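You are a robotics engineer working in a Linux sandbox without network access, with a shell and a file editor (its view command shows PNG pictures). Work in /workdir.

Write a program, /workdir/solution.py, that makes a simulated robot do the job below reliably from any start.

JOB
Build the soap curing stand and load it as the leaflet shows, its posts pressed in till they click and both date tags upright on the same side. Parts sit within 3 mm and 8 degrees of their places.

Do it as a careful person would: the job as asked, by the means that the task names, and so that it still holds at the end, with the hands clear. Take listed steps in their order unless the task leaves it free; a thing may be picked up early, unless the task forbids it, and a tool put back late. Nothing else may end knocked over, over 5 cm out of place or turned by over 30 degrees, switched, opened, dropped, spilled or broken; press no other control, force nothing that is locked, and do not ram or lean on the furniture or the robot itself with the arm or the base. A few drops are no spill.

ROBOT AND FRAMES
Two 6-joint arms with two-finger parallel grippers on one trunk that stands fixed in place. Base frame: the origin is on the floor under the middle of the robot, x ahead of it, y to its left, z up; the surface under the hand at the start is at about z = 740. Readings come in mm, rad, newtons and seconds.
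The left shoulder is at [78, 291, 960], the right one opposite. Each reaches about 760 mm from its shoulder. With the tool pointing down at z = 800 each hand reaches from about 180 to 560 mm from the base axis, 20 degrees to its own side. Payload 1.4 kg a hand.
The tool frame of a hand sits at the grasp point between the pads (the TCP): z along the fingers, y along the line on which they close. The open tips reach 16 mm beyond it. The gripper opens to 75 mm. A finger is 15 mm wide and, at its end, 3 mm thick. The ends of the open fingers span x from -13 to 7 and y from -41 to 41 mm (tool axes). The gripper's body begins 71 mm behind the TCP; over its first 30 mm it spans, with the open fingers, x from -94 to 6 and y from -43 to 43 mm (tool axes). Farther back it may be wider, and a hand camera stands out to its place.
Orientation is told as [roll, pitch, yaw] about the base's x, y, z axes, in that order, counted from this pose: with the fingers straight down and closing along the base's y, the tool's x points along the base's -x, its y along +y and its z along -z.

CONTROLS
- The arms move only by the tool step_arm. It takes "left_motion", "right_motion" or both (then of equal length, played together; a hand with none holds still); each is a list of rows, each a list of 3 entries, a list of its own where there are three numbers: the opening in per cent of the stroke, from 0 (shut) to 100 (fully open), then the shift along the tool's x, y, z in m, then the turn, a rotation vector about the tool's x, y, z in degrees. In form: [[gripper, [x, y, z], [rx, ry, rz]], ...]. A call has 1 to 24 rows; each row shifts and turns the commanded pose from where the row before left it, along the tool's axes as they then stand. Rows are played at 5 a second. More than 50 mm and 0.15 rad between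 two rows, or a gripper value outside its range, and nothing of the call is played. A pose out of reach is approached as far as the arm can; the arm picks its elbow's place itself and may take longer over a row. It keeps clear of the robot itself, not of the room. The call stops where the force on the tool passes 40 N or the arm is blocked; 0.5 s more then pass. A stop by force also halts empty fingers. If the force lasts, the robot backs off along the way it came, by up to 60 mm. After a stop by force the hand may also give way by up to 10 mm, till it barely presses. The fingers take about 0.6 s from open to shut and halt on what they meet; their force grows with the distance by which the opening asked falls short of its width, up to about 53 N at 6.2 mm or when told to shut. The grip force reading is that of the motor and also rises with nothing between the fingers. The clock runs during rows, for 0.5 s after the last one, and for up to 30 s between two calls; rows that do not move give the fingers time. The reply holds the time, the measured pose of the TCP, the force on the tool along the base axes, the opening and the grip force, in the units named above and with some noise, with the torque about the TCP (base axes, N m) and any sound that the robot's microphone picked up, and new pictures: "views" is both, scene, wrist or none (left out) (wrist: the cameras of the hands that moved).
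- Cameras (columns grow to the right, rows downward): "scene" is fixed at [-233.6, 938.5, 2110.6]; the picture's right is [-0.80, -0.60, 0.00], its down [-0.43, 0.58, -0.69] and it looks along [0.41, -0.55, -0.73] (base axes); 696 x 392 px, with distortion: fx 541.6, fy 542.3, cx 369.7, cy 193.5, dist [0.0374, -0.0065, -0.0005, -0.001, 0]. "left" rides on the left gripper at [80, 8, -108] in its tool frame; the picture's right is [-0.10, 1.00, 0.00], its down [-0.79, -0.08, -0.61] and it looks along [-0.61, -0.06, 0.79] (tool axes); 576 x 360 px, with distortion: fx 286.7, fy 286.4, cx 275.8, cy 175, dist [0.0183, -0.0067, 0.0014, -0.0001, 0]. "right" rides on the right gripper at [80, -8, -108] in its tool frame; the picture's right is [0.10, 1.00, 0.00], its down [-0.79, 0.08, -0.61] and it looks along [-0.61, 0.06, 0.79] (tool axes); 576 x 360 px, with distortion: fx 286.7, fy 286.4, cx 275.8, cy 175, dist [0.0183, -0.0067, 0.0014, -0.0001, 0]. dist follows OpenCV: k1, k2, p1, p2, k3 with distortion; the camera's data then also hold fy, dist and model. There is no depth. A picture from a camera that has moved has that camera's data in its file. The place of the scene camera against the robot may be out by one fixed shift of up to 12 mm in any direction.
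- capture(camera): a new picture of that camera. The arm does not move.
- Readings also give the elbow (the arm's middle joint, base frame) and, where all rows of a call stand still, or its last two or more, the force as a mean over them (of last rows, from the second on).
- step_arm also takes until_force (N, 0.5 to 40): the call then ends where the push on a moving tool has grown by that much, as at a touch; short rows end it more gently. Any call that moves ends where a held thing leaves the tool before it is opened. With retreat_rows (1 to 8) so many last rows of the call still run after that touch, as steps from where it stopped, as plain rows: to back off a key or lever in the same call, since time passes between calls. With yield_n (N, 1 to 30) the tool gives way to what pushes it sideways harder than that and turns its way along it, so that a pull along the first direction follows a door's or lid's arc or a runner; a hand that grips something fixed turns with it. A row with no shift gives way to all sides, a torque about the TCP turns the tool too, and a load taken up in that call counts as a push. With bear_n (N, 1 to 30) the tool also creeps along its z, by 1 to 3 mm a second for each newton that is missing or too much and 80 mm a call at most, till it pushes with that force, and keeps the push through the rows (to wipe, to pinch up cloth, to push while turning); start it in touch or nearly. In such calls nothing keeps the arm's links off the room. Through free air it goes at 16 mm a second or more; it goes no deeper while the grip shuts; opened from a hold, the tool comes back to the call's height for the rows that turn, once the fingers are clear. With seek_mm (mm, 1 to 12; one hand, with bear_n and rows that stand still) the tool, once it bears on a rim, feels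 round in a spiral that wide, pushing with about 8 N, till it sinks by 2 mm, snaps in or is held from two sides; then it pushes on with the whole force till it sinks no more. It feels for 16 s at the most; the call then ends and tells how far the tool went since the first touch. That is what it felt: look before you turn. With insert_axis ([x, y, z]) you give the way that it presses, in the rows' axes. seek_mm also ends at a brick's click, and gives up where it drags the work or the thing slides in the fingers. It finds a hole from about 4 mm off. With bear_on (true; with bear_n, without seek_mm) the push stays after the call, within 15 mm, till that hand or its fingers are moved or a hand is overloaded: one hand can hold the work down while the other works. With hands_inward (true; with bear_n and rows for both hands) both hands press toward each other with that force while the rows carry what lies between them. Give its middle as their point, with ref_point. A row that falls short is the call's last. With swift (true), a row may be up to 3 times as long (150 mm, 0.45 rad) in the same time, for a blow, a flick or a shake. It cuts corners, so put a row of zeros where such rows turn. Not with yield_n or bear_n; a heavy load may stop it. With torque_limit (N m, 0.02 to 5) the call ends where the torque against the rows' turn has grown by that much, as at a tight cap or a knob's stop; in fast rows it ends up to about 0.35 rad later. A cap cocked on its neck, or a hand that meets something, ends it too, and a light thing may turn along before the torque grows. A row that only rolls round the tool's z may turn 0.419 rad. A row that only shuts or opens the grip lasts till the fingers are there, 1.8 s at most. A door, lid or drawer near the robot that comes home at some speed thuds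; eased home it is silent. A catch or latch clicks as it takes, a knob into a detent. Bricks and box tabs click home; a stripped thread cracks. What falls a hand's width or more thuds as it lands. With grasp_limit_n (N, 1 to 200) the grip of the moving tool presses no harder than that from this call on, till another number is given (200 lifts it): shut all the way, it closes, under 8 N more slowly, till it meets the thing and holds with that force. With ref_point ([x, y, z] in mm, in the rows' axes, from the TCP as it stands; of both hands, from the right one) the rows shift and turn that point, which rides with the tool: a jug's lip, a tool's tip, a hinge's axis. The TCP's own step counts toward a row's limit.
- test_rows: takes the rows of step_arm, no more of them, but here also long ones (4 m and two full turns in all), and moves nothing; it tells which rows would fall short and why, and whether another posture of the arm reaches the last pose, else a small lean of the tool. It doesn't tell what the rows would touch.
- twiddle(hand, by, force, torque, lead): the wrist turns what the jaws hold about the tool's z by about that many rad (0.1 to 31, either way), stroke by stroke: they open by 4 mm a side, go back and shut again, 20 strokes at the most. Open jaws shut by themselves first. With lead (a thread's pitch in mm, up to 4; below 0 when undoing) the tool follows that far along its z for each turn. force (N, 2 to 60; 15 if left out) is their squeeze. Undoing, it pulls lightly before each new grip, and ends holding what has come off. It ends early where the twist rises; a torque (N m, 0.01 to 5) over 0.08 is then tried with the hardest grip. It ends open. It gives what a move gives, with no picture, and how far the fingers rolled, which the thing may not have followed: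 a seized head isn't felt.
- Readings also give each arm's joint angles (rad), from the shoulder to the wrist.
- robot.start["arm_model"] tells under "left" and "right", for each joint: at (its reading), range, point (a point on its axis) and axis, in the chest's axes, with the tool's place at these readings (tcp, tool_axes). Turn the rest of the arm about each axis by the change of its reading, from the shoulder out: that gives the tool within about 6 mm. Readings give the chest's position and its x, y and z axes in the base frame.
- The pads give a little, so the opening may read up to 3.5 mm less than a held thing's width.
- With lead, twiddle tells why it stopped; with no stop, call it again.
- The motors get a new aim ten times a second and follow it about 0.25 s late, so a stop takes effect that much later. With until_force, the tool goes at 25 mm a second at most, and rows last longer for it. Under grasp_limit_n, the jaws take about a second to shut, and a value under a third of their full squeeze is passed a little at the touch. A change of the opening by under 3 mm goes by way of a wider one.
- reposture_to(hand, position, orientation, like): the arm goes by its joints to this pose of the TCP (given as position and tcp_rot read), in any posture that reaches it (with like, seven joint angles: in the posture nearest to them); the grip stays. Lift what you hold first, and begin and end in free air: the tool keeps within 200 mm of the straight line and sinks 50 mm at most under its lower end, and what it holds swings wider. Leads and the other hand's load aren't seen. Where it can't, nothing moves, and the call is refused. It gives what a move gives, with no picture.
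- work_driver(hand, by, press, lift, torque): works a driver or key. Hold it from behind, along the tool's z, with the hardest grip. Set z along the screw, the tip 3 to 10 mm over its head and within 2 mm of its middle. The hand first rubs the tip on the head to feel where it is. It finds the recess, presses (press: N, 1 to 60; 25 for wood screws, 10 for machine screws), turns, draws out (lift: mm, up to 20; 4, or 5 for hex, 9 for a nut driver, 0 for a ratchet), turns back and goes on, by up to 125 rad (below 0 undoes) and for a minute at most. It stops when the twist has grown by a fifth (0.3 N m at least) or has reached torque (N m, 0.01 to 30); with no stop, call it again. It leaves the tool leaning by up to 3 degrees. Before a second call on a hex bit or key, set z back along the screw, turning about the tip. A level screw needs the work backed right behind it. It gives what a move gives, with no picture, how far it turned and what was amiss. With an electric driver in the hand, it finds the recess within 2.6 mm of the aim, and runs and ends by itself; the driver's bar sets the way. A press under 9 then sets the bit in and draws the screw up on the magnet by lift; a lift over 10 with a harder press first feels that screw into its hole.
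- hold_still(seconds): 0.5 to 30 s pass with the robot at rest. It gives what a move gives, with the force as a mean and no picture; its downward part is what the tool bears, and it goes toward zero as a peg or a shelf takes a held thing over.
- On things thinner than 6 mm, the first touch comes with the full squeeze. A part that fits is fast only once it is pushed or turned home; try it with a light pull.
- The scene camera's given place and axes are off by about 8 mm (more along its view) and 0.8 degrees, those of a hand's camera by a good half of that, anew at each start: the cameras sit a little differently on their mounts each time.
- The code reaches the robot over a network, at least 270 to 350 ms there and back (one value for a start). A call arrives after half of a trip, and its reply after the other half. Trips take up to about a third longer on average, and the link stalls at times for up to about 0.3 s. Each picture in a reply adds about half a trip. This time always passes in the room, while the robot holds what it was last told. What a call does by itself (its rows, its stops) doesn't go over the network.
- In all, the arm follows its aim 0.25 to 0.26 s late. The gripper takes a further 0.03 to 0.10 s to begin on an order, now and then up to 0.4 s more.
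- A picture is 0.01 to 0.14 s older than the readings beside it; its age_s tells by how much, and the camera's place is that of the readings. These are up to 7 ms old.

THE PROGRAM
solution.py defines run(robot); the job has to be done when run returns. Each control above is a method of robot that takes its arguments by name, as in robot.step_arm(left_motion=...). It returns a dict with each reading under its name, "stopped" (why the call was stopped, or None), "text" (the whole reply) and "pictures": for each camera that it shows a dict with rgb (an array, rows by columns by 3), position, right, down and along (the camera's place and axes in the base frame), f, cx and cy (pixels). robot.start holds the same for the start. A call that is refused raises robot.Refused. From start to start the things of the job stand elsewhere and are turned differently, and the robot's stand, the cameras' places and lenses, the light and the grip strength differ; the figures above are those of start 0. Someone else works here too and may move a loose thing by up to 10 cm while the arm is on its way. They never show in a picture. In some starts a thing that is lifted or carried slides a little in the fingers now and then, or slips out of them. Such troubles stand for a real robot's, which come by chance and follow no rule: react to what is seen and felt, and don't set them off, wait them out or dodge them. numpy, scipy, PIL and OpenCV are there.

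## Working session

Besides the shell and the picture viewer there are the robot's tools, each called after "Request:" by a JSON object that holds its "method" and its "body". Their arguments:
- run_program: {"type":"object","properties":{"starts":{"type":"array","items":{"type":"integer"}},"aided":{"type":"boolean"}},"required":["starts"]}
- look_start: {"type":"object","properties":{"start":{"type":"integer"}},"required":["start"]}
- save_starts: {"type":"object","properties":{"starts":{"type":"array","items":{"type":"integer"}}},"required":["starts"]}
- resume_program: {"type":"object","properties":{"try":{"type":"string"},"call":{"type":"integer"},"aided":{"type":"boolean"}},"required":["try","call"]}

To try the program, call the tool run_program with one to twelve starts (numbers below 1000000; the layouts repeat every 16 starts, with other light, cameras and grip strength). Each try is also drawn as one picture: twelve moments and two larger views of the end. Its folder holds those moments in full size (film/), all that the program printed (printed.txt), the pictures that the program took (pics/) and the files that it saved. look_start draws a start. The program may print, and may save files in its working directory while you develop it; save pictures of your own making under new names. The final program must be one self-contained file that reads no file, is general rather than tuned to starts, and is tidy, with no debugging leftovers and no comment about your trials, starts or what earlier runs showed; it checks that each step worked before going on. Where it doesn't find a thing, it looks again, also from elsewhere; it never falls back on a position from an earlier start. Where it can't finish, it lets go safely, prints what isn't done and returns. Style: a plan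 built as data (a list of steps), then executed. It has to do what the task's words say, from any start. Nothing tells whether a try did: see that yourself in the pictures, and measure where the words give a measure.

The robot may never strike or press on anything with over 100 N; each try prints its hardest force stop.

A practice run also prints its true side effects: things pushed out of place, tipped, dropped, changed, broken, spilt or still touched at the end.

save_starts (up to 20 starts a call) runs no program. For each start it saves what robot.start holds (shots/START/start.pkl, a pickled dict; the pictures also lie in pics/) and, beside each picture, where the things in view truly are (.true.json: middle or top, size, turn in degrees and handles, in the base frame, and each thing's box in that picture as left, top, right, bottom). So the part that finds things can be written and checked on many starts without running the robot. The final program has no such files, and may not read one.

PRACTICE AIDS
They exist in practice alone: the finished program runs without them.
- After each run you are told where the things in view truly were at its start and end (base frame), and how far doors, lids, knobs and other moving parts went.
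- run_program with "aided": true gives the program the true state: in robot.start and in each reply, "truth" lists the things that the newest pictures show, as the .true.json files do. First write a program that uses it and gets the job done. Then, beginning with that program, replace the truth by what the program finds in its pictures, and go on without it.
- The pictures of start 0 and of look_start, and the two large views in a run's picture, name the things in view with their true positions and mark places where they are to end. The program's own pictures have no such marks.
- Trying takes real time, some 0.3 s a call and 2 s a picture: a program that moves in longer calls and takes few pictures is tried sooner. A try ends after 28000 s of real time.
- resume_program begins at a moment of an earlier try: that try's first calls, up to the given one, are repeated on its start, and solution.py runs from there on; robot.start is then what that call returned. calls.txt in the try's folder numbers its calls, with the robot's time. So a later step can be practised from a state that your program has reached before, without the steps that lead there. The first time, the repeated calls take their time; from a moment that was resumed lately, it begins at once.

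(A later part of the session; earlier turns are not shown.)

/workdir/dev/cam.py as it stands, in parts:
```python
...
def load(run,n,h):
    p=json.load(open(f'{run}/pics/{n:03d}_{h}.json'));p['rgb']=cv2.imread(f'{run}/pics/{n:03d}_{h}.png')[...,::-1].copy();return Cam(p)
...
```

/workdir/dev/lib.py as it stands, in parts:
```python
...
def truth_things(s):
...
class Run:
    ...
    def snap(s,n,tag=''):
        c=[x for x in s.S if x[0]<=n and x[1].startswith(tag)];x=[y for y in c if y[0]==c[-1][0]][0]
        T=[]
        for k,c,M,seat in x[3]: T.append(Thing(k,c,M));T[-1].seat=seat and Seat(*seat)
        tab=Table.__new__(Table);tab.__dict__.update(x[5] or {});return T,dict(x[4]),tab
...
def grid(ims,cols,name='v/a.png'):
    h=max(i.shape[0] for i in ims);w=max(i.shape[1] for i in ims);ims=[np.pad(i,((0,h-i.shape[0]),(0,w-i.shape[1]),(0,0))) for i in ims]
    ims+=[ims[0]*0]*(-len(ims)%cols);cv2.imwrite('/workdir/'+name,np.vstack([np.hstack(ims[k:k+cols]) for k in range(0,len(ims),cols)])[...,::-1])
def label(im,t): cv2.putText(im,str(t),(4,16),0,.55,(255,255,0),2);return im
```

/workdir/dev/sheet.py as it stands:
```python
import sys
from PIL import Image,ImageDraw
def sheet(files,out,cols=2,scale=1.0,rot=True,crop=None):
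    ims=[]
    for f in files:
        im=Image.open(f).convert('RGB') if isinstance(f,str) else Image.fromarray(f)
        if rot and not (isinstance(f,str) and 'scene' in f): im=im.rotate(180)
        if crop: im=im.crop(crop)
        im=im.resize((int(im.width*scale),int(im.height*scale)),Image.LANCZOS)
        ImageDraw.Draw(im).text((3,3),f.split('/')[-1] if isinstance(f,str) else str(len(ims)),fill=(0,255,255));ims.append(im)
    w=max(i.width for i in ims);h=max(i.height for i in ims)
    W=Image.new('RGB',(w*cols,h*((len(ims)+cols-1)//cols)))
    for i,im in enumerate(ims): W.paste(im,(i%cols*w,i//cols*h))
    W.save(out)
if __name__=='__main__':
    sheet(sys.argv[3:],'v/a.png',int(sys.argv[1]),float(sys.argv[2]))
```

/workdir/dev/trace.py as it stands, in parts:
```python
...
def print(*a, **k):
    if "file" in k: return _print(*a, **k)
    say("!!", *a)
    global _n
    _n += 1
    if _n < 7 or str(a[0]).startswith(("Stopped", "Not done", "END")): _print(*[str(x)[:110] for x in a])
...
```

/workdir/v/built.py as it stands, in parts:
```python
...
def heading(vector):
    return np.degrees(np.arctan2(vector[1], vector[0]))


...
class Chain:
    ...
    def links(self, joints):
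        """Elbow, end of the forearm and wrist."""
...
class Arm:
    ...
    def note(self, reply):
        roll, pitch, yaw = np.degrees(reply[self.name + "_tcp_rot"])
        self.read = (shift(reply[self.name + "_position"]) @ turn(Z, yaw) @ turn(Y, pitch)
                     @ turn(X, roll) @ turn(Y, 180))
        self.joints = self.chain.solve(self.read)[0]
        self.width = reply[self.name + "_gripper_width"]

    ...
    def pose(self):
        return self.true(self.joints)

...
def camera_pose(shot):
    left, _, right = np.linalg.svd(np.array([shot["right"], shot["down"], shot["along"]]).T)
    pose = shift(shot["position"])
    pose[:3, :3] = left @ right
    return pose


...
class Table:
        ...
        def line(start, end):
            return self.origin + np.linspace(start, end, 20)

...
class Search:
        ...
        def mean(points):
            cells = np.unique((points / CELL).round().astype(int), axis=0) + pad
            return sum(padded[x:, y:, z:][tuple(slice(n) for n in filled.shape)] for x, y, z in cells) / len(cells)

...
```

Request:
{"method": "resume_program", "body": {"try": "009_start0", "call": 181, "aided": true}}

```text
start 0: the program ran to its end; ended at 348 s after 12 calls; force stops 0; side effects: cr bar2 is still touched; cr bar1 is still touched; picture: runs/011_start0/film.png
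truly, at the start (base frame, mm): curing stand base middle [536.0, -72.0, 761.0], turned -90.0 degrees; upper deck middle [396.0, -72.0, 775.0], turned -90.0 degrees; fresh charcoal soap middle [398.0, -339.0, 771.0], turned 89.0 degrees; fresh clay soap middle [553.0, 154.0, 771.0], turned 106.0 degrees; fresh charcoal soap middle [725.0, -335.0, 765.0], turned 139.0 degrees; fresh clay soap middle [368.0, 386.0, 768.0], turned -18.0 degrees; fresh charcoal soap middle [692.0, 231.0, 765.0], turned 63.0 degrees; fresh clay soap middle [387.0, -520.0, 765.0], turned -85.0 degrees; fresh rose soap middle [430.0, 229.0, 771.0], turned 135.0 degrees; fresh honey soap middle [517.0, -306.0, 771.0], turned 156.0 degrees; fresh rose soap middle [544.0, 402.0, 765.0], turned 72.0 degrees; fresh honey soap middle [521.0, -475.0, 771.0], turned 178.0 degrees; fresh rose soap middle [504.0, 246.0, 771.0], turned 168.0 degrees; fresh honey soap middle [418.0, -279.0, 771.0], turned -98.0 degrees; blue date tag middle [348.0, -422.0, 766.0], turned -90.0 degrees; orange date tag middle [348.0, -332.0, 766.0], turned -90.0 degrees
truly, at the end (base frame, mm): curing stand base middle [536.0, -72.0, 761.0], turned -90.0 degrees; upper deck middle [396.0, -72.0, 775.0], turned -90.0 degrees; fresh charcoal soap middle [536.0, -152.0, 789.0], turned 90.0 degrees; fresh clay soap middle [537.0, -110.0, 790.0], turned 91.0 degrees; fresh charcoal soap middle [537.0, -26.0, 787.0], turned 90.0 degrees; fresh clay soap middle [537.0, 10.0, 790.0], turned -90.0 degrees; fresh charcoal soap middle [537.0, 50.0, 789.0], turned 90.0 degrees; fresh clay soap middle [535.0, -193.0, 789.0], turned -90.0 degrees; fresh rose soap middle [430.0, 229.0, 771.0], turned 135.0 degrees; fresh honey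 soap middle [517.0, -306.0, 771.0], turned 156.0 degrees; fresh rose soap middle [544.0, 402.0, 765.0], turned 72.0 degrees; fresh honey soap middle [521.0, -475.0, 771.0], turned 178.0 degrees; fresh rose soap middle [504.0, 246.0, 771.0], turned 168.0 degrees; fresh honey soap middle [418.0, -279.0, 771.0], turned -98.0 degrees; blue date tag middle [500.0, -72.0, 784.0], turned -91.0 degrees; orange date tag middle [348.0, -332.0, 766.0], turned -90.0 degrees
 0 {'grasp_limit_n': 5} 39.5 7.7 1.2 
soft 44 {} 43.5 0.0 1.7 [4, 4]
 0 {'grasp_limit_n': 15} 40.0 11.2 2.0 
15N 44 {} 43.7 0.1 1.7 [4, 4]
 0 {'grasp_limit_n': 25} 39.4 25.2 1.6 
25N wide 46 {} 46.3 0.1 1.3 [5, 51]
 0 {'grasp_limit_n': 25} 39.7 26.7 1.9 
25N moving 44 {} 44.0 0.0 1.3 [6, 51]
```

```bash
cd /workdir && grep -B4 -A3 "stopped on its way" runs/009_start1/log.txt | cut -c1-230 | head -24; echo; grep -n "stopped in\|blocked" runs/009_start1/log.txt | cut -c1-200 | tail -12; echo; grep -B3 -A9 -m1 "stopped on its way" runs/009_start11/log.txt | cut -c1-230; grep "stopped in\|blocked" runs/009_start11/log.txt | cut -c1-200
```

```text
  confirm clay soap [ 2.1 -1.8  0.9 -0.  -0.3 -0.4] share 0.89 n60
MOVE charcoal soap [ 560.6 -523.1  764.5] right w22 lean 29>30 askew 0 cost 1.1 SEAT [ 584.4 -101.7  789. ]
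   #58 t130/213/18 l n19  [ 248.4  471.2 1012.7] F [1.4 1.1 1.4] w 29.7 0.0  
   #59 t132/215/18 r n12  [ 368.4 -505.8  969.8] F [0.8 1.6 0.7] w 43.9 0.1 stopped in row 7 (right hand): the force on the tool passed its limit at 40 N (the readings are from after the 
!! Trying again: the arm was stopped on its way
MOVE charcoal soap [ 560.6 -523.1  764.5] right w22 lean 29>30 askew 0 cost 0.7 SEAT [ 584.4 -101.7  789. ]
   #60 t135/218/18 r n9  [ 378.6 -503.9  960.1] F [-2.8  3.8  3. ] w 43.9 0.0 stopped in row 4 (right hand): the force on the tool passed its limit at 40 N (the readings are from after the 
!! Trying again: the arm was stopped on its way
MOVE charcoal soap [ 560.6 -523.1  764.5] right w22 lean 29>30 askew 0 cost 0.7 SEAT [ 584.4 -101.7  789. ]
   #61 t137/222/19 r n8  [ 388.  -509.4  945.9] F [1.9 5.  7.8] w 45.3 0.4 stopped in row 5 (right hand): the force on the tool passed its limit at 45 N (the readings are from after the 
!! Trying again: the arm was stopped on its way
MOVE charcoal soap [ 560.6 -523.1  764.5] right w22 lean 29>30 askew 0 cost 0.7 SEAT [ 584.4 -101.7  789. ]
   #62 t139/224/19 r n8  [ 397.5 -508.8  937. ] F [-5.1  5.   3.7] w 47.9 1.6 stopped in row 5 (right hand): the force on the tool passed its limit at 40 N (the readings are from after the 
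!! Trying again: the arm was stopped on its way
MOVE charcoal soap [ 560.6 -523.1  764.5] right w22 lean 29>30 askew 0 cost 0.7 SEAT [ 584.4 -101.7  789. ]
   #63 t141/227/19 r n7  [ 402.7 -511.2  931.1] F [-3.2  3.3  7. ] w 47.0 0.0 stopped in row 5 (right hand): the force on the tool passed its limit at 40 N (the readings are from after the 
!! Trying again: the arm was stopped on its way
MOVE charcoal soap [ 560.6 -523.1  764.5] right w22 lean 29>30 askew 0 cost 0.7 SEAT [ 584.4 -101.7  789. ]
   #64 t143/230/20 r n7  [ 409.7 -513.7  924.2] F [-5.8  5.3  4.3] w 49.5 1.9 stopped in row 4 (right hand): the force on the tool passed its limit at 43 N (the readings are from after the 
!! Trying again: the arm was stopped on its way
MOVE charcoal soap [ 560.6 -523.1  764.5] right w22 lean 29>30 askew 0 cost 0.7 SEAT [ 584.4 -101.7  789. ]
   #65 t145/233/20 r n7  [ 421.2 -508.4  912.5] F [ 1.6  2.3 -0.9] w 43.9 0.2 stopped in row 4 (right hand): the force on the tool passed its limit at 40 N (the readings are from after the 
!! Trying again: the arm was stopped on its way
MOVE charcoal soap [ 560.6 -523.1  764.5] right w22 lean 29>30 askew 0 cost 0.7 SEAT [ 584.4 -101.7  789. ]

74:   #59 t132/215/18 r n12  [ 368.4 -505.8  969.8] F [0.8 1.6 0.7] w 43.9 0.1 stopped in row 7 (right hand): the force on the tool passed its limit at 40 N (the readings are from after the 
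77:   #60 t135/218/18 r n9  [ 378.6 -503.9  960.1] F [-2.8  3.8  3. ] w 43.9 0.0 stopped in row 4 (right hand): the force on the tool passed its limit at 40 N (the readings are from after the 
80:   #61 t137/222/19 r n8  [ 388.  -509.4  945.9] F [1.9 5.  7.8] w 45.3 0.4 stopped in row 5 (right hand): the force on the tool passed its limit at 45 N (the readings are from after the 
83:   #62 t139/224/19 r n8  [ 397.5 -508.8  937. ] F [-5.1  5.   3.7] w 47.9 1.6 stopped in row 5 (right hand): the force on the tool passed its limit at 40 N (the readings are from after the 
86:   #63 t141/227/19 r n7  [ 402.7 -511.2  931.1] F [-3.2  3.3  7. ] w 47.0 0.0 stopped in row 5 (right hand): the force on the tool passed its limit at 40 N (the readings are from after the 
89:   #64 t143/230/20 r n7  [ 409.7 -513.7  924.2] F [-5.8  5.3  4.3] w 49.5 1.9 stopped in row 4 (right hand): the force on the tool passed its limit at 43 N (the readings are from after the 
92:   #65 t145/233/20 r n7  [ 421.2 -508.4  912.5] F [ 1.6  2.3 -0.9] w 43.9 0.2 stopped in row 4 (right hand): the force on the tool passed its limit at 40 N (the readings are from after the 
95:   #66 t147/235/21 r n7  [ 467.8 -504.   881.5] F [ 3.5 -0.7  0.6] w 44.1 0.1 stopped in row 5 (right hand): the force on the tool passed its limit at 40 N (the readings are from after the 

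  confirm clay soap [ 1.2  2.1  0.5  0.1 -0.3  0.4] share 0.91 n60
MOVE charcoal soap [ 276.5 -475.9  770.1] right w22 lean 13>7 askew 0 cost 0.2 SEAT [ 483.8 -101.4  789. ]
   #94 t193/317/21 r n19  [ 227.8 -460.1  930. ] F [2.4 1.5 4.6] w 43.7 0.0 stopped in row 17 (right hand): the force on the tool passed its limit at 45 N (the readings are from after th 
!! Trying again: the arm was stopped on its way
MOVE charcoal soap [ 276.5 -475.9  770.1] right w22 lean 13>7 askew 0 cost 0.2 SEAT [ 483.8 -101.4  789. ]
   #95 t196/321/21 r n5  [ 221.2 -467.3  921.3] F [1.2 3.3 3.4] w 43.7 0.1 stopped in row 4 (right hand): the force on the tool passed its limit at 46 N (the readings are from after the 
!! Trying again: the arm was stopped on its way
MOVE charcoal soap [ 276.5 -475.9  770.1] right w22 lean 13>7 askew 0 cost 0.2 SEAT [ 483.8 -101.4  789. ]
   #96 t198/324/22 r n5  [ 212.5 -474.3  913.6] F [-0.5  3.5  4.2] w 43.7 0.0 stopped in row 4 (right hand): the force on the tool passed its limit at 52 N (the readings are from after the 
!! Trying again: the arm was stopped on its way
MOVE charcoal soap [ 276.5 -475.9  770.1] right w22 lean 13>7 askew 0 cost 0.2 SEAT [ 483.8 -101.4  789. ]
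   #97 t200/326/22 r n5  [ 202.7 -480.8  906.8] F [0.5 2.9 3.4] w 43.7 0.1 stopped in row 4 (right hand): the force on the tool passed its limit at 54 N (the readings are from after the 
!! Trying again: the arm was stopped on its way
   #94 t193/317/21 r n19  [ 227.8 -460.1  930. ] F [2.4 1.5 4.6] w 43.7 0.0 stopped in row 17 (right hand): the force on the tool passed its limit at 45 N (the readings are from after th 
   #95 t196/321/21 r n5  [ 221.2 -467.3  921.3] F [1.2 3.3 3.4] w 43.7 0.1 stopped in row 4 (right hand): the force on the tool passed its limit at 46 N (the readings are from after the 
   #96 t198/324/22 r n5  [ 212.5 -474.3  913.6] F [-0.5  3.5  4.2] w 43.7 0.0 stopped in row 4 (right hand): the force on the tool passed its limit at 52 N (the readings are from after the 
   #97 t200/326/22 r n5  [ 202.7 -480.8  906.8] F [0.5 2.9 3.4] w 43.7 0.1 stopped in row 4 (right hand): the force on the tool passed its limit at 54 N (the readings are from after the 
   #98 t202/329/22 r n6  [ 193.6 -485.4  902.7] F [0.4 2.2 3.1] w 43.7 0.0 stopped in row 4 (right hand): the force on the tool passed its limit at 57 N (the readings are from after the 
   #99 t204/332/23 r n6  [ 182.  -489.2  900.5] F [ 0.3 -0.3  1.4] w 43.7 0.0 stopped in row 4 (right hand): the force on the tool passed its limit at 58 N (the readings are from after the 
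   #100 t206/334/23 r n7  [ 179.7 -489.2  895.8] F [0.5 2.4 4.6] w 43.7 0.0 stopped in row 5 (right hand): the force on the tool passed its limit at 50 N (the readings are from after the 
   #101 t208/336/23 r n7  [ 173.6 -489.7  893.3] F [ 0.2  1.  -0.5] w 43.7 0.0 stopped in row 5 (right hand): the force on the tool passed its limit at 49 N (the readings are from after the 
   #102 t210/340/23 r n8  [ 170.  -489.9  891. ] F [-1.1  1.2 -0.2] w 43.7 0.1 stopped in row 6 (right hand): the force on the tool passed its limit at 51 N (the readings are from after the 
   #103 t212/342/24 r n8  [ 168.4 -487.8  890.7] F [ 0.7 -0.3  1.1] w 43.7 0.1 stopped in row 6 (right hand): the force on the tool passed its limit at 53 N (the readings are from after the 
   #104 t215/346/24 r n8  [ 171.1 -487.   885.9] F [-0.1  1.   0.9] w 43.7 0.1 stopped in row 6 (right hand): the force on the tool passed its limit at 49 N (the readings are from after the 
   #105 t217/348/25 r n8  [ 169.4 -485.5  884.9] F [-0.3  1.6 -0.4] w 43.7 0.1 stopped in row 6 (right hand): the force on the tool passed its limit at 50 N (the readings are from after the 
   #108 t222/357/25 r n12 until=18 [ 273.3 -472.7  837. ] F [0.7 1.2 0.9] w 43.7 0.0 stopped in row 3 (right hand): the arm was blocked; the commanded pose is now the measured one 
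   #110 t225/361/25 r n3  [ 263.7 -472.7  864.9] F [-0.3  2.8  0.5] w 43.7 0.0 stopped in row 3 (right hand): the arm was blocked (forearm on something outside); the commanded pose is now t 
   #111 t227/364/26 r n3  [ 265.1 -474.1  861. ] F [0.2 2.3 1.5] w 43.7 0.1 stopped in row 3 (right hand): the arm was blocked; the commanded pose is now the measured one 
   #112 t229/366/26 r n3  [ 268.  -478.   856.6] F [0.1 3.  2.3] w 43.7 0.1 stopped in row 3 (right hand): the arm was blocked (forearm on something outside); the commanded pose is now t 
   #113 t230/369/26 r n2  [ 267.2 -477.7  850.7] F [ 0.2  2.7 -0.2] w 43.7 0.1 stopped in row 2 (right hand): the arm was blocked; the commanded pose is now the measured one 
   #116 t234/375/27 r n13 until=18 [ 268.7 -479.9  841.2] F [0.5 2.5 1. ] w 43.7 0.0 stopped in row 3 (right hand): the arm was blocked; the commanded pose is now the measured one 
   #117 t236/377/27 r n13 until=18 [ 269.7 -480.2  830.1] F [0.6 1.2 1.1] w 43.7 0.1 stopped in row 5 (right hand): the arm was blocked; the commanded pose is now the measured one 
   #121 t245/394/27 r n24  [ 271.9 -448.7  893.1] F [-0.6  0.4 -6. ] w 21.5 22.0 stopped in row 6 (right hand): the force on the tool passed its limit at 57 N (the readings are from after the 
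   #122 t247/400/27 r n12  [ 283.3 -481.2  858.9] F [ 0.1  1.9 -1.8] w 21.5 21.9 stopped in row 7 (right hand): the arm was blocked; the commanded pose is now the measured one 
   #495 t984/1903/92 r n16  [ 331.  -464.3  985. ] F [ 0.4  0.4 -0.1] w 38.8 22.2 stopped in row 16 (right hand): the arm was blocked; the commanded pose is now the measured one 
   #548 t1121/2204/103 r n18  [ 492.6 -426.2  943.8] F [ 1.5 -1.1  0.3] w 11.5 0.1 stopped in row 8 (right hand): the held thing left the tool; the commanded pose is now the measured one thud
```

```bash
cd /workdir && ls runs/009_start1/film runs/009_start11/film; python - <<'E'
import cv2,glob,numpy as np
a=sorted(glob.glob('runs/009_start1/film/*'));b=sorted(glob.glob('runs/009_start11/film/*'))
ims=[cv2.imread(f) for f in (a[5],a[6],b[3],b[4])];print(a[5],a[6],b[3],b[4],ims[0].shape)
ims=[cv2.resize(i,(900,int(900*i.shape[0]/i.shape[1])),interpolation=cv2.INTER_CUBIC) for i in ims]
cv2.imwrite('v/a.png',np.vstack([np.hstack(ims[:2]),np.hstack(ims[2:])]))
E
cd dev; python - <<'E'
from lib import *
for d,ns in (('009_start1',(59,60,61,63,65,66)),('009_start11',(94,96,99,102,105,108,110,113,117,121,495))):
    R=Run(d);a=R.A['right'];T,_,tab=R.snap(ns[0]);print(d,tab.origin)
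    for n in ns:
        r=R.L[n][2];a.note(r);print(n,a.pose[:3,3].round(),'yaw %.0f'%heading(-a.pose[:3,0]),'cam',(a.pose@a.eye)[:3,3].round(),'links',(a.chain.links(a.joints+a.error[:6])+a.error[6:9]).round().tolist(),r['stopped'][25:200] if n in(59,94) else '')
E
```

```text
runs/009_start1/film:
00_0s.png
01_22s.png
02_44s.png
03_69s.png
04_99s.png
05_118s.png
06_141s.png
07_167s.png
08_197s.png
09_233s.png
10_280s.png
11_334s.png

runs/009_start11/film:
00_0s.png
01_46s.png
02_92s.png
03_124s.png
04_184s.png
05_258s.png
06_360s.png
07_528s.png
08_741s.png
09_871s.png
10_1018s.png
11_1144s.png
runs/009_start1/film/05_118s.png runs/009_start1/film/06_141s.png runs/009_start11/film/03_124s.png runs/009_start11/film/04_184s.png (400, 640, 3)
009_start1 [584.69 -23.1  740.  ]
59 [ 363. -506.  972.] yaw -47 cam [ 292. -429. 1056.] links [[144.0, -350.0, 1211.0], [358.0, -483.0, 1215.0], [373.0, -492.0, 1143.0]] and): the force on the tool passed its limit at 40 N (the readings are from after the stop); the commanded pose is now the measured one
60 [ 374. -505.  963.] yaw -52 cam [ 319. -417. 1048.] links [[169.0, -358.0, 1201.0], [390.0, -479.0, 1204.0], [400.0, -485.0, 1131.0]] 
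61 [ 384. -510.  949.] yaw -56 cam [ 353. -404. 1025.] links [[203.0, -364.0, 1183.0], [432.0, -469.0, 1182.0], [435.0, -471.0, 1109.0]] 
63 [ 400. -512.  935.] yaw -61 cam [ 387. -392.  995.] links [[235.0, -366.0, 1161.0], [469.0, -459.0, 1158.0], [464.0, -457.0, 1084.0]] 
65 [ 419. -509.  916.] yaw -64 cam [ 408. -386.  969.] links [[248.0, -365.0, 1149.0], [486.0, -450.0, 1138.0], [480.0, -448.0, 1065.0]] 
66 [ 465. -504.  885.] yaw -66 cam [ 440. -385.  943.] links [[258.0, -367.0, 1140.0], [495.0, -449.0, 1118.0], [500.0, -451.0, 1045.0]] 
009_start11 [483.84 -20.83 740.  ]
94 [ 229. -456.  930.] yaw 53 cam [ 184. -542. 1019.] links [[67.0, -302.0, 1224.0], [256.0, -461.0, 1174.0], [249.0, -456.0, 1100.0]] hand): the force on the tool passed its limit at 45 N (the readings are from after the stop); the commanded pose is now the measured one
96 [ 214. -471.  915.] yaw 46 cam [ 178. -542. 1019.] links [[88.0, -318.0, 1225.0], [278.0, -466.0, 1149.0], [267.0, -458.0, 1077.0]] 
99 [ 184. -486.  902.] yaw 40 cam [ 167. -541. 1021.] links [[112.0, -337.0, 1222.0], [292.0, -478.0, 1116.0], [274.0, -464.0, 1046.0]] 
102 [ 173. -487.  893.] yaw 37 cam [ 160. -538. 1014.] links [[120.0, -344.0, 1221.0], [293.0, -482.0, 1099.0], [272.0, -466.0, 1030.0]] 
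105 [ 172. -483.  887.] yaw 34 cam [ 155. -535. 1007.] links [[121.0, -346.0, 1220.0], [290.0, -484.0, 1095.0], [270.0, -467.0, 1026.0]] 
108 [ 275. -469.  838.] yaw 57 cam [ 230. -565.  916.] links [[129.0, -353.0, 1218.0], [292.0, -488.0, 1081.0], [284.0, -481.0, 1007.0]] 
110 [ 265. -469.  866.] yaw 56 cam [ 223. -565.  946.] links [[118.0, -345.0, 1221.0], [291.0, -490.0, 1108.0], [281.0, -482.0, 1035.0]] 
113 [ 268. -474.  851.] yaw 56 cam [ 226. -567.  934.] links [[124.0, -349.0, 1220.0], [292.0, -488.0, 1094.0], [284.0, -481.0, 1021.0]] 
117 [ 271. -477.  831.] yaw 56 cam [ 228. -568.  915.] links [[133.0, -356.0, 1217.0], [293.0, -487.0, 1074.0], [286.0, -481.0, 1000.0]] 
121 [ 273. -445.  893.] yaw 57 cam [ 219. -544.  961.] links [[89.0, -320.0, 1225.0], [270.0, -472.0, 1136.0], [264.0, -467.0, 1062.0]] 
495 [ 335. -462.  985.] yaw -112 cam [ 351. -406. 1103.] links [[126.0, -358.0, 1218.0], [310.0, -530.0, 1215.0], [307.0, -528.0, 1141.0]] 
```

View /workdir/v/a.png

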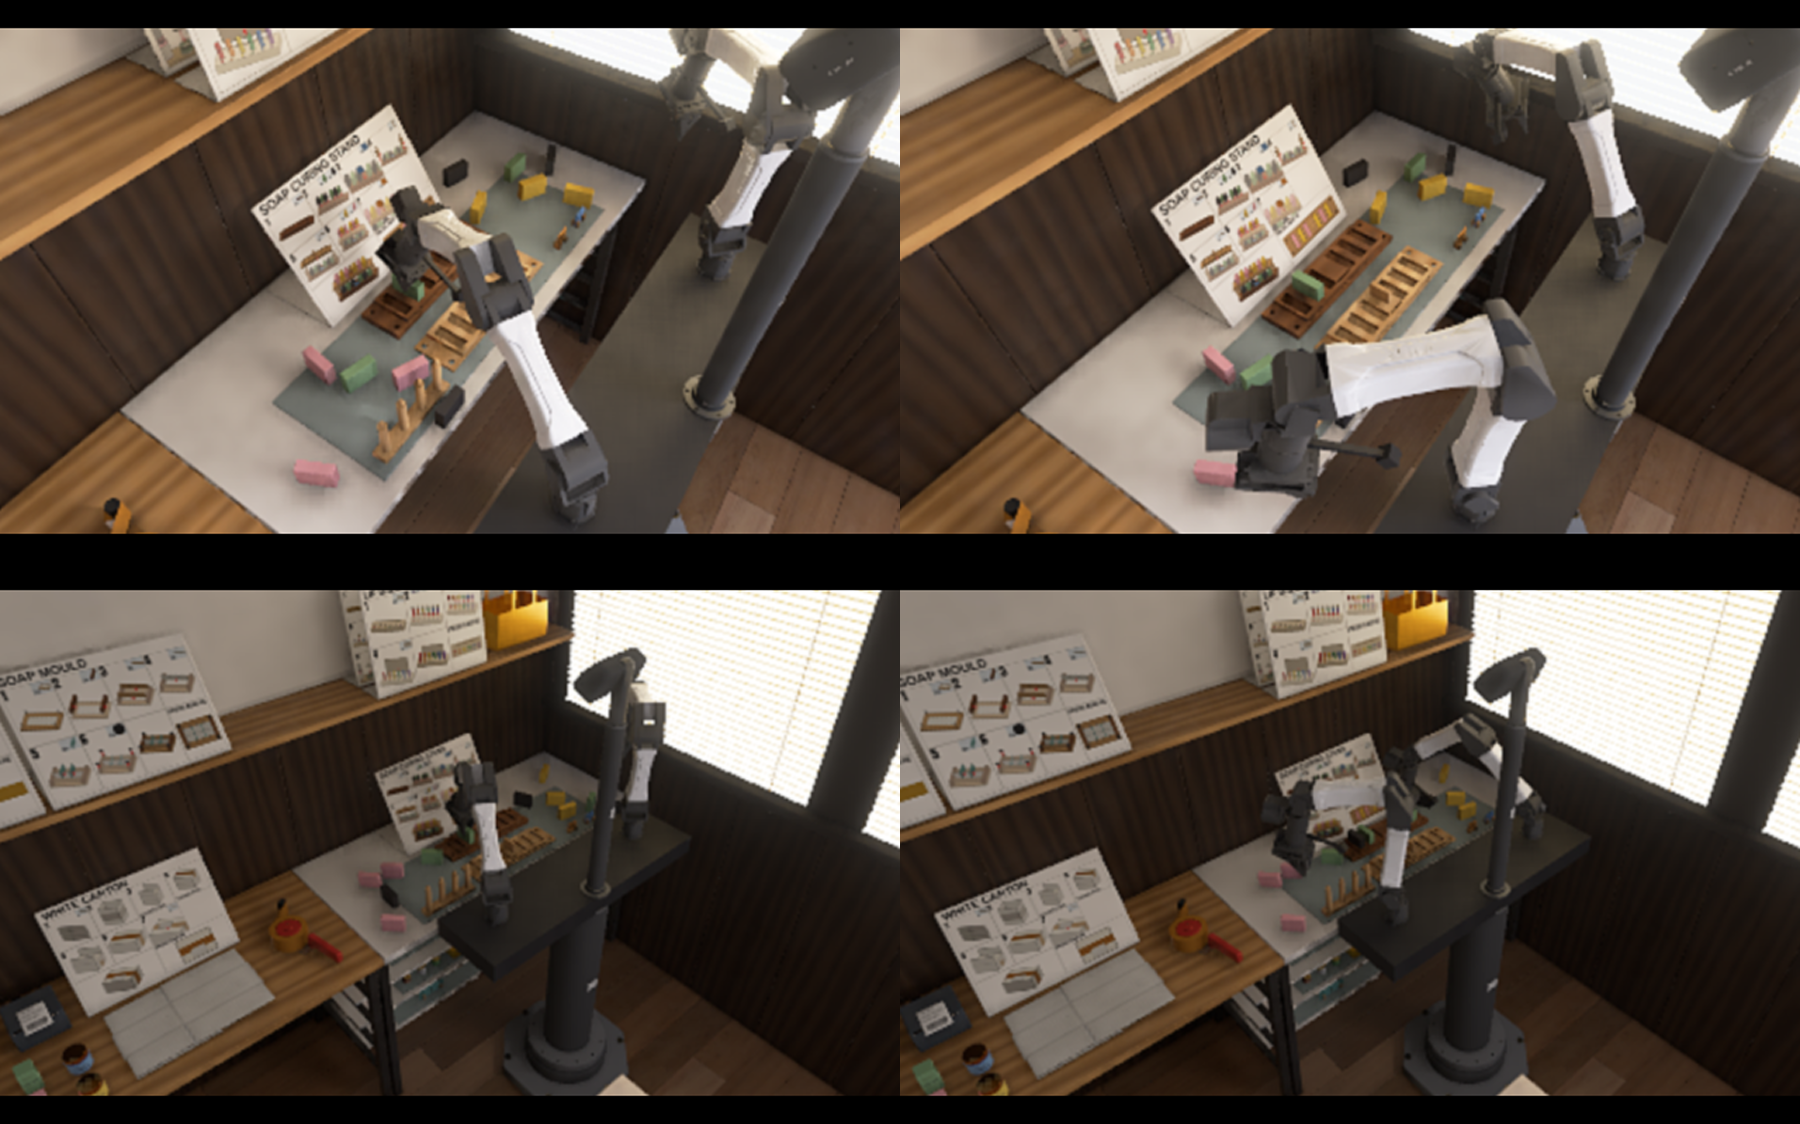

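```bash
cd /workdir/dev && cat > t18.py <<'E'
from lib import *
def cam(s):
    st=pickle.load(open('/workdir/shots/%d/start.pkl'%s,'rb'));p=st['pictures']['scene'];b=truth_things(s)[1];M=camera_pose(p)
    def pr(P):
        L=(P-M[:3,3])@M[:3,:3];K=np.array([[p['f'],0,p['cx']],[0,p.get('fy',p['f']),p['cy']],[0,0,1]])
        return cv2.projectPoints(L,np.zeros(3),np.zeros(3),K,np.array(p['dist'],float))[0][:,0]
    return np.asarray(p['rgb'],np.uint8),pr,np.r_[b[:2],0],M
if __name__=='__main__':
    ims=[]
    for s in range(16):
        rgb,pr,b,M=cam(s);print(s,(M[:3,3]-b).round())
        ims.append(label(cv2.resize((255*(rgb/255.)**.6).astype(np.uint8),(480,270)),s))
    grid(ims,4)
E
timeout 100 python t18.py | tr '\n' ' '
```

```text
0 [-770. 1010. 2111.] 1 [-635.  774. 1877.] 2 [-763. 1126. 2039.] 3 [-389.   35. 1870.] 4 [-539.  591. 1692.] 5 [-522.  311. 2132.] 6 [-331.  570. 1617.] 7 [-507.  445. 1738.] 8 [-509.  561. 1700.] 9 [-744.  940. 2309.] 10 [-510.  727. 1953.] 11 [-1495.  1315.  2223.] 12 [-976. 1039. 2110.] 13 [-816. 1168. 1172.] 14 [-357.  -57. 1830.] 15 [-403.  299. 1881.] 
```

View /workdir/v/a.png

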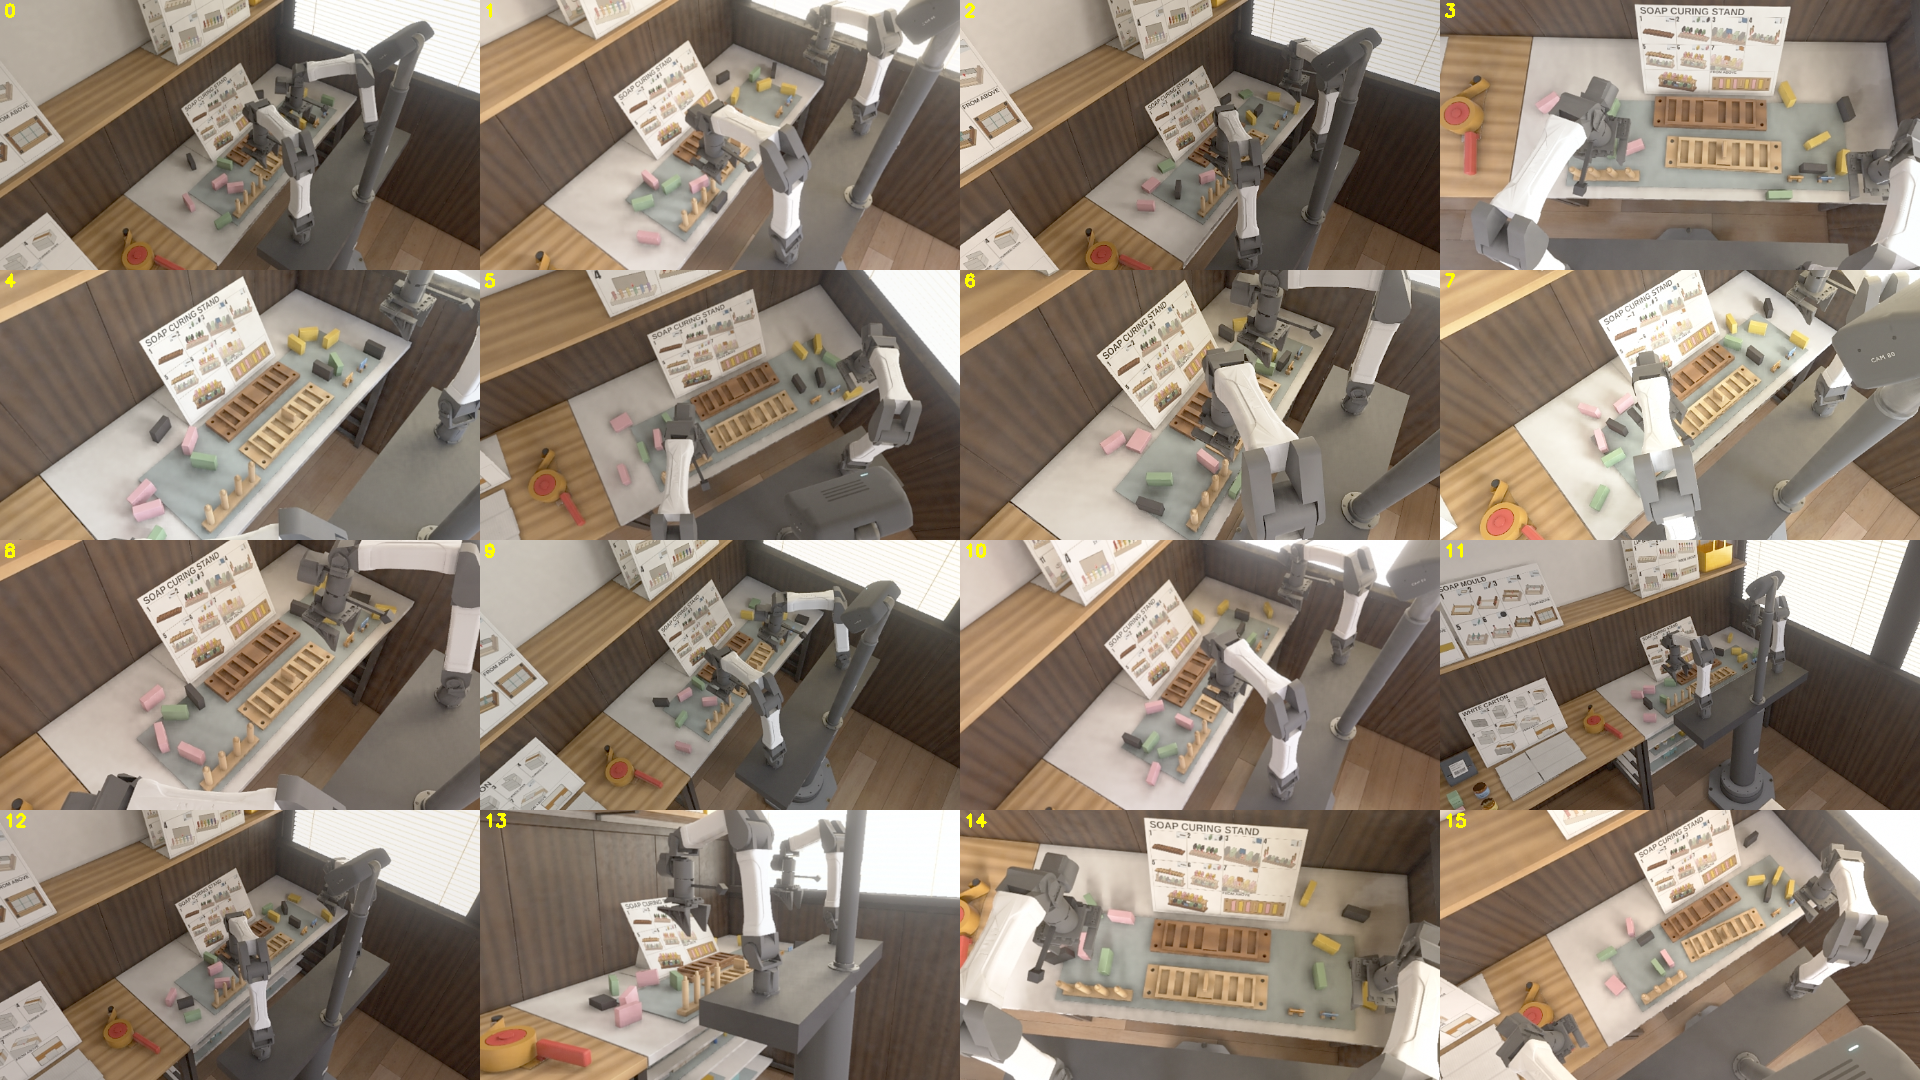

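```bash
cd /workdir/dev && cat > t19.py <<'E'
from t18 import *
ys=np.arange(-760,-440,2.);zs=np.arange(1250,700,-2.);ims=[]
for s in (3,14,5,15,1,2,12,13):
    rgb,pr,b,M=cam(s);L=np.log(rgb.astype(np.float32).mean(2)+5);V=[]
    for x in np.arange(-100,240,20.):
        P=np.stack(np.meshgrid([x],ys,zs,indexing='ij'),-1)[0].transpose(1,0,2)+b;u=pr(P.reshape(-1,3)).reshape(len(zs),len(ys),2).astype(np.float32)
        V.append(cv2.remap(L,u[...,0],u[...,1],cv2.INTER_LINEAR,borderValue=np.nan))
    V=np.nan_to_num(np.nanmedian(V,0));im=np.dstack([np.clip((V-2.6)*90,0,255)]*3).astype(np.uint8);im=cv2.resize(im,None,fx=1.45,fy=1.45)
    for y in (-700,-650,-600,-550,-500): cv2.line(im,(int((y+760)/2*1.45),0),(int((y+760)/2*1.45),999),(255,0,0) if y==-600 else (0,120,255),1)
    for z in (740,900,1000,1100): cv2.line(im,(0,int((1250-z)/2*1.45)),(999,int((1250-z)/2*1.45)),(255,0,0) if z==1000 else (0,120,255),1)
    ims.append(label(im,s))
grid(ims,8)
E
timeout 200 python t19.py 2>&1 | grep -v Warn | head
```

```text
  V=np.nan_to_num(np.nanmedian(V,0));im=np.dstack([np.clip((V-2.6)*90,0,255)]*3).astype(np.uint8);im=cv2.resize(im,None,fx=1.45,fy=1.45)
```

View /workdir/v/a.png

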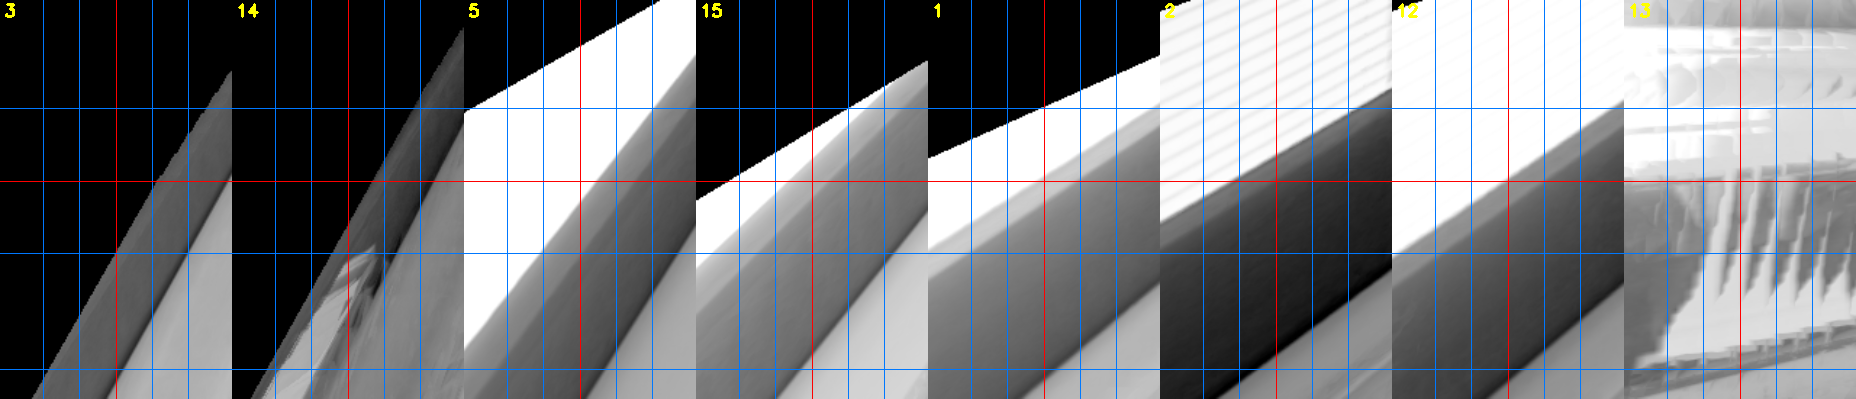

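```bash
cd /workdir && for s in 0 3 7; do grep -B12 -m1 "does not sit" runs/009_start$s/log.txt | grep -v "   #.* n[0-9]" | cut -c1-150; echo; done; grep -A14 -m1 "MOVE deck" runs/009_start5/log.txt | cut -c1-150; grep "confirm deck" runs/009_start*/log.txt | cut -c1-120;  grep -A12 -m1 "MOVE orange" runs/009_start11/log.txt | cut -c1-150;grep -A12 -m1 "MOVE orange" runs/009_start0/log.txt | cut -c1-150
```

```text
  sunk to 2 [-0.5 -0.5  1.2 -0.1  0.2  0.1]
  sunk to -3 [ 1.3 -0.3 -0.6  0.1 -0.2  0. ]
   #320 picture right
  load [-0.1  0.1 -0.2  0.3 -0.4  0.1] share 0.61 n45 rel [ 1.5  0.4 -0.8  0.4 -0.6  0.1]
  tray [ 0.3 -1.1 -0.8  0.1  0.7  0. ] 
  HOME honey soap -0.1 
   #323 picture right
  tray [-0.2  0.5  0.5  0.2  0.6  0.2] 
  confirm honey soap [ 6.6  2.9 -0.9  0.1  0.1 -0.7] share 0.87 n45
!! Trying again: the honey soap does not sit in its place

  sunk to 2 [-0.9 -3.1  4.  -0.2 -0.1 -0.3]
  sunk to -3 [-0.3 -2.6  0.2 -0.3 -0.  -0.3]
   #186 picture left
  load [ -0.2  -8.   14.6 -36.    0.9   0.1] share 0.33 n33 rel [-0.1 -2.8  0.7 -0.3  0.  -0.2]
  tray [-0.7  0.2 -1.6 -0.2  0.4  0.2] 
  HOME charcoal soap 1.0 
   #189 picture left
  tray [ 0.5  1.2 -0.7 -0.1  0.5  0.1] 
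  confirm charcoal soap [ 2.4 15.   1.1 -0.1  0.1  0.9] share 0.78 n37
!! Trying again: the charcoal soap does not sit in its place

  sunk to 2 [ 0.6 -0.4  3.4  0.   0.1 -0.1]
  sunk to -3 [ 0.3 -0.1 -0.4 -0.  -0.1  0. ]
   #403 picture right
  load [ 0.1 -0.1 -0.1 -0.2 -0.  -0. ] share 0.72 n39 rel [ 0.4  0.  -0.6 -0.2 -0.  -0. ]
  tray [ 5.4  0.7 -0.6  0.2  0.1  0.1] 
  HOME orange tag 0.1 
   #406 picture right
  tray [ 5.3  6.2 -1.3 -0.1  0.   0.1] 
  confirm orange tag [-4.5  2.3  0.1  0.  -0.   0.3] share 0.50 n39
!! Trying again: the orange tag does not sit in its place

MOVE deck [ 395.  -122.9  746. ] right w10 lean 22>22 askew 0 cost 0.3 SEAT [ 535.2 -122.4  846. ]
   #326 t586/987/52 r n8  [ 534.7 -131.8  916.3] F [-4.3 -2.3 -1.8] w 25.9 0.0  
   #327 picture right
  tray None 
   #328 t588/991/52 r n7  [ 384.2 -131.8  841.5] F [ 0.3 -0.9 -0.8] w 31.4 0.1  
   #329 picture right
  MISLAY deck [ 395.  -122.9  746. ]
!! Trying again: the deck is not where it was
   #330 t592/996/52 r n8  [ 366.3 -112.7  958.9] F [ 0.6  0.1 -0.2] w 0.0 0.1  
   #331 picture right
   #332 t596/1001/52 r n17  [ 387.2 -169.3  956.5] F [-0.6 -0.9 -0.9] w 0.0 0.1  
   #333 picture right
   #334 t600/1007/52 r n12  [ 276.3 -166.3  902.1] F [ 1.8  1.3 -1. ] w 0.0 0.1  
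   #335 picture right
  FOUND [('deck', [395.0, -123.0, 747.0], [0.0, 0.0, 1.0], False)] lost []
runs/009_start0/log.txt:  confirm deck [-0.   1.8  1.9  0.3  0.5  0.2] share 0.93 n340
runs/009_start0/log.txt:  confirm deck [-0.5  1.1  0.7  0.2  0.5  0.3] share 0.89 n310
runs/009_start11/log.txt:  confirm deck [-0.1 -0.9  1.4 -0.   0.1 -0.1] share 0.95 n308
runs/009_start11/log.txt:  confirm deck [-0.3 -1.2  0.2  0.1  0.3 -0.2] share 0.89 n301
runs/009_start5/log.txt:  confirm deck [10.5  8.   7.8  0.8 -1.2  0.2] share 0.92 n344
runs/009_start5/log.txt:  confirm deck [ 8.7  5.3  6.7  0.7 -1.1  0. ] share 0.94 n322
runs/009_start5/log.txt:  confirm deck [ 1.9  1.2  1.6  0.1 -0.2 -0. ] share 0.94 n313
runs/009_start5/log.txt:  confirm deck [ 2.5  0.8  1.7  0.2 -0.3  0. ] share 0.94 n303
runs/009_start5/log.txt:  confirm deck [ 1.2  1.3  1.3  0.1 -0.2  0. ] share 0.94 n317
runs/009_start5/log.txt:  confirm deck [ 1.5  1.2  1.2  0.1 -0.2 -0. ] share 0.95 n318
runs/009_start5/log.txt:  confirm deck [ 1.2  0.4  0.9  0.1 -0.2  0. ] share 0.94 n296
runs/009_start5/log.txt:  confirm deck [-2.7 -1.7 -2.2 -0.1  0.4 -0.1] share 0.94 n294
runs/009_start5/log.txt:  confirm deck [-4.5 -3.1 -3.7 -0.4  0.5  0. ] share 0.95 n264
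runs/009_start5/log.txt:  confirm deck [ 3.5  2.8  2.8  0.3 -0.4  0. ] share 0.95 n319
runs/009_start5/log.txt:  confirm deck [-2.9 -1.9 -2.3 -0.3  0.4 -0. ] share 0.95 n277
runs/009_start5/log.txt:  confirm deck [-8.8 -5.3 -6.7 -0.6  1.1  0. ] share 0.94 n266
runs/009_start5/log.txt:  confirm deck [ 3.8  2.   2.5  0.2 -0.4  0. ] share 0.94 n319
runs/009_start5/log.txt:  confirm deck [ 3.   1.8  2.6  0.1  0.1 -0.2] share 0.84 n246
runs/009_start7/log.txt:  confirm deck [0.4 1.1 1.8 0.3 0.2 0.2] share 0.93 n345
runs/009_start7/log.txt:  confirm deck [ 1.1  0.9 -1.2 -0.   0.3 -0. ] share 0.83 n316
MOVE orange tag [ 296.2 -283.4  767.5] right w40 lean 11>11 askew 0 cost 2.5 SEAT [447.7 -22.8 874. ]
   #425 t808/1523/77 l n21  [ 248.3  470.  1011.9] F [-0.2  0.3  0.6] w 29.7 0.1  
   #426 t810/1527/77 r n9  [ 287.1 -282.5  844.8] F [ 1.7 -0.1  0.3] w 61.6 0.0  
   #427 picture right
  confirm orange tag [-0.2  0.8  0.2 -0.1  0.6 -0. ] share 0.80 n62
   #428 t814/1532/78 r n12 until=18 [ 295.9 -282.7  786.2] F [-0.4  1.4  1.4] w 61.6 0.1  
   #429 t817/1535/78 r n1 grasp=25 [ 295.4 -283.3  785.3] F [-0.1  0.   0.4] w 39.1 21.1  
   #430 t818/1537/78 r n4  [ 295.7 -283.1  810.3] F [ 0.   0.1 -1.2] w 39.1 21.5  
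   #431 t823/1544/78 r n18  [447.7 -18.8 920.9] F [5.6 3.  0.1] w 39.1 21.4  
   #432 picture right
  load [ 2.   0.   1.1 -0.   0.4 -0. ] share 0.53 n62 rel [ 2.5 -0.6 25.  -0.1  0.6  0. ]
  MISLAY deck [483.8 -22.8 846. ]
!! Trying again: the deck is not where it was
MOVE orange tag [ 345.9 -332.2  767.3] right w40 lean 18>18 askew 0 cost 2.1 SEAT [497.9 -72.3 874. ]
   #397 t757/1403/62 r n13  [ 333.8 -332.   843.3] F [-0.5 -0.5  0.8] w 61.5 0.1  
   #398 picture right
  confirm orange tag [ 0.9  0.6 -0.3 -0.3  0.   1. ] share 0.79 n62
   #399 t761/1408/62 r n13 until=18 [ 344.8 -332.7  783.2] F [ 0.1 -0.5  1.6] w 61.5 0.1  
   #400 t763/1412/62 r n1 grasp=25 [ 346.3 -333.3  783.4] F [-0.8 -1.   0.2] w 39.1 25.8  
   #401 t765/1416/62 r n4  [ 345.4 -333.1  808.2] F [-2.   0.5 -0.7] w 39.1 25.9  
   #402 t769/1424/62 r n18  [495.5 -71.4 918. ] F [4.5 2.7 0.9] w 39.1 26.2  
   #403 picture right
  load [ 1.7  0.2 -0.3 -0.3 11.  -0. ] share 0.53 n62 rel [-1.4  0.8 24.6 -0.3 11.5  0.4]
  tray [ 1.5 -1.   0.7  0.2  0.2  0.1] 
   #404 t774/1434/63 r n10  [496.5 -73.1 916.7] F [3.2 1.7 0.5] w 39.1 26.0  
   #405 picture right
```

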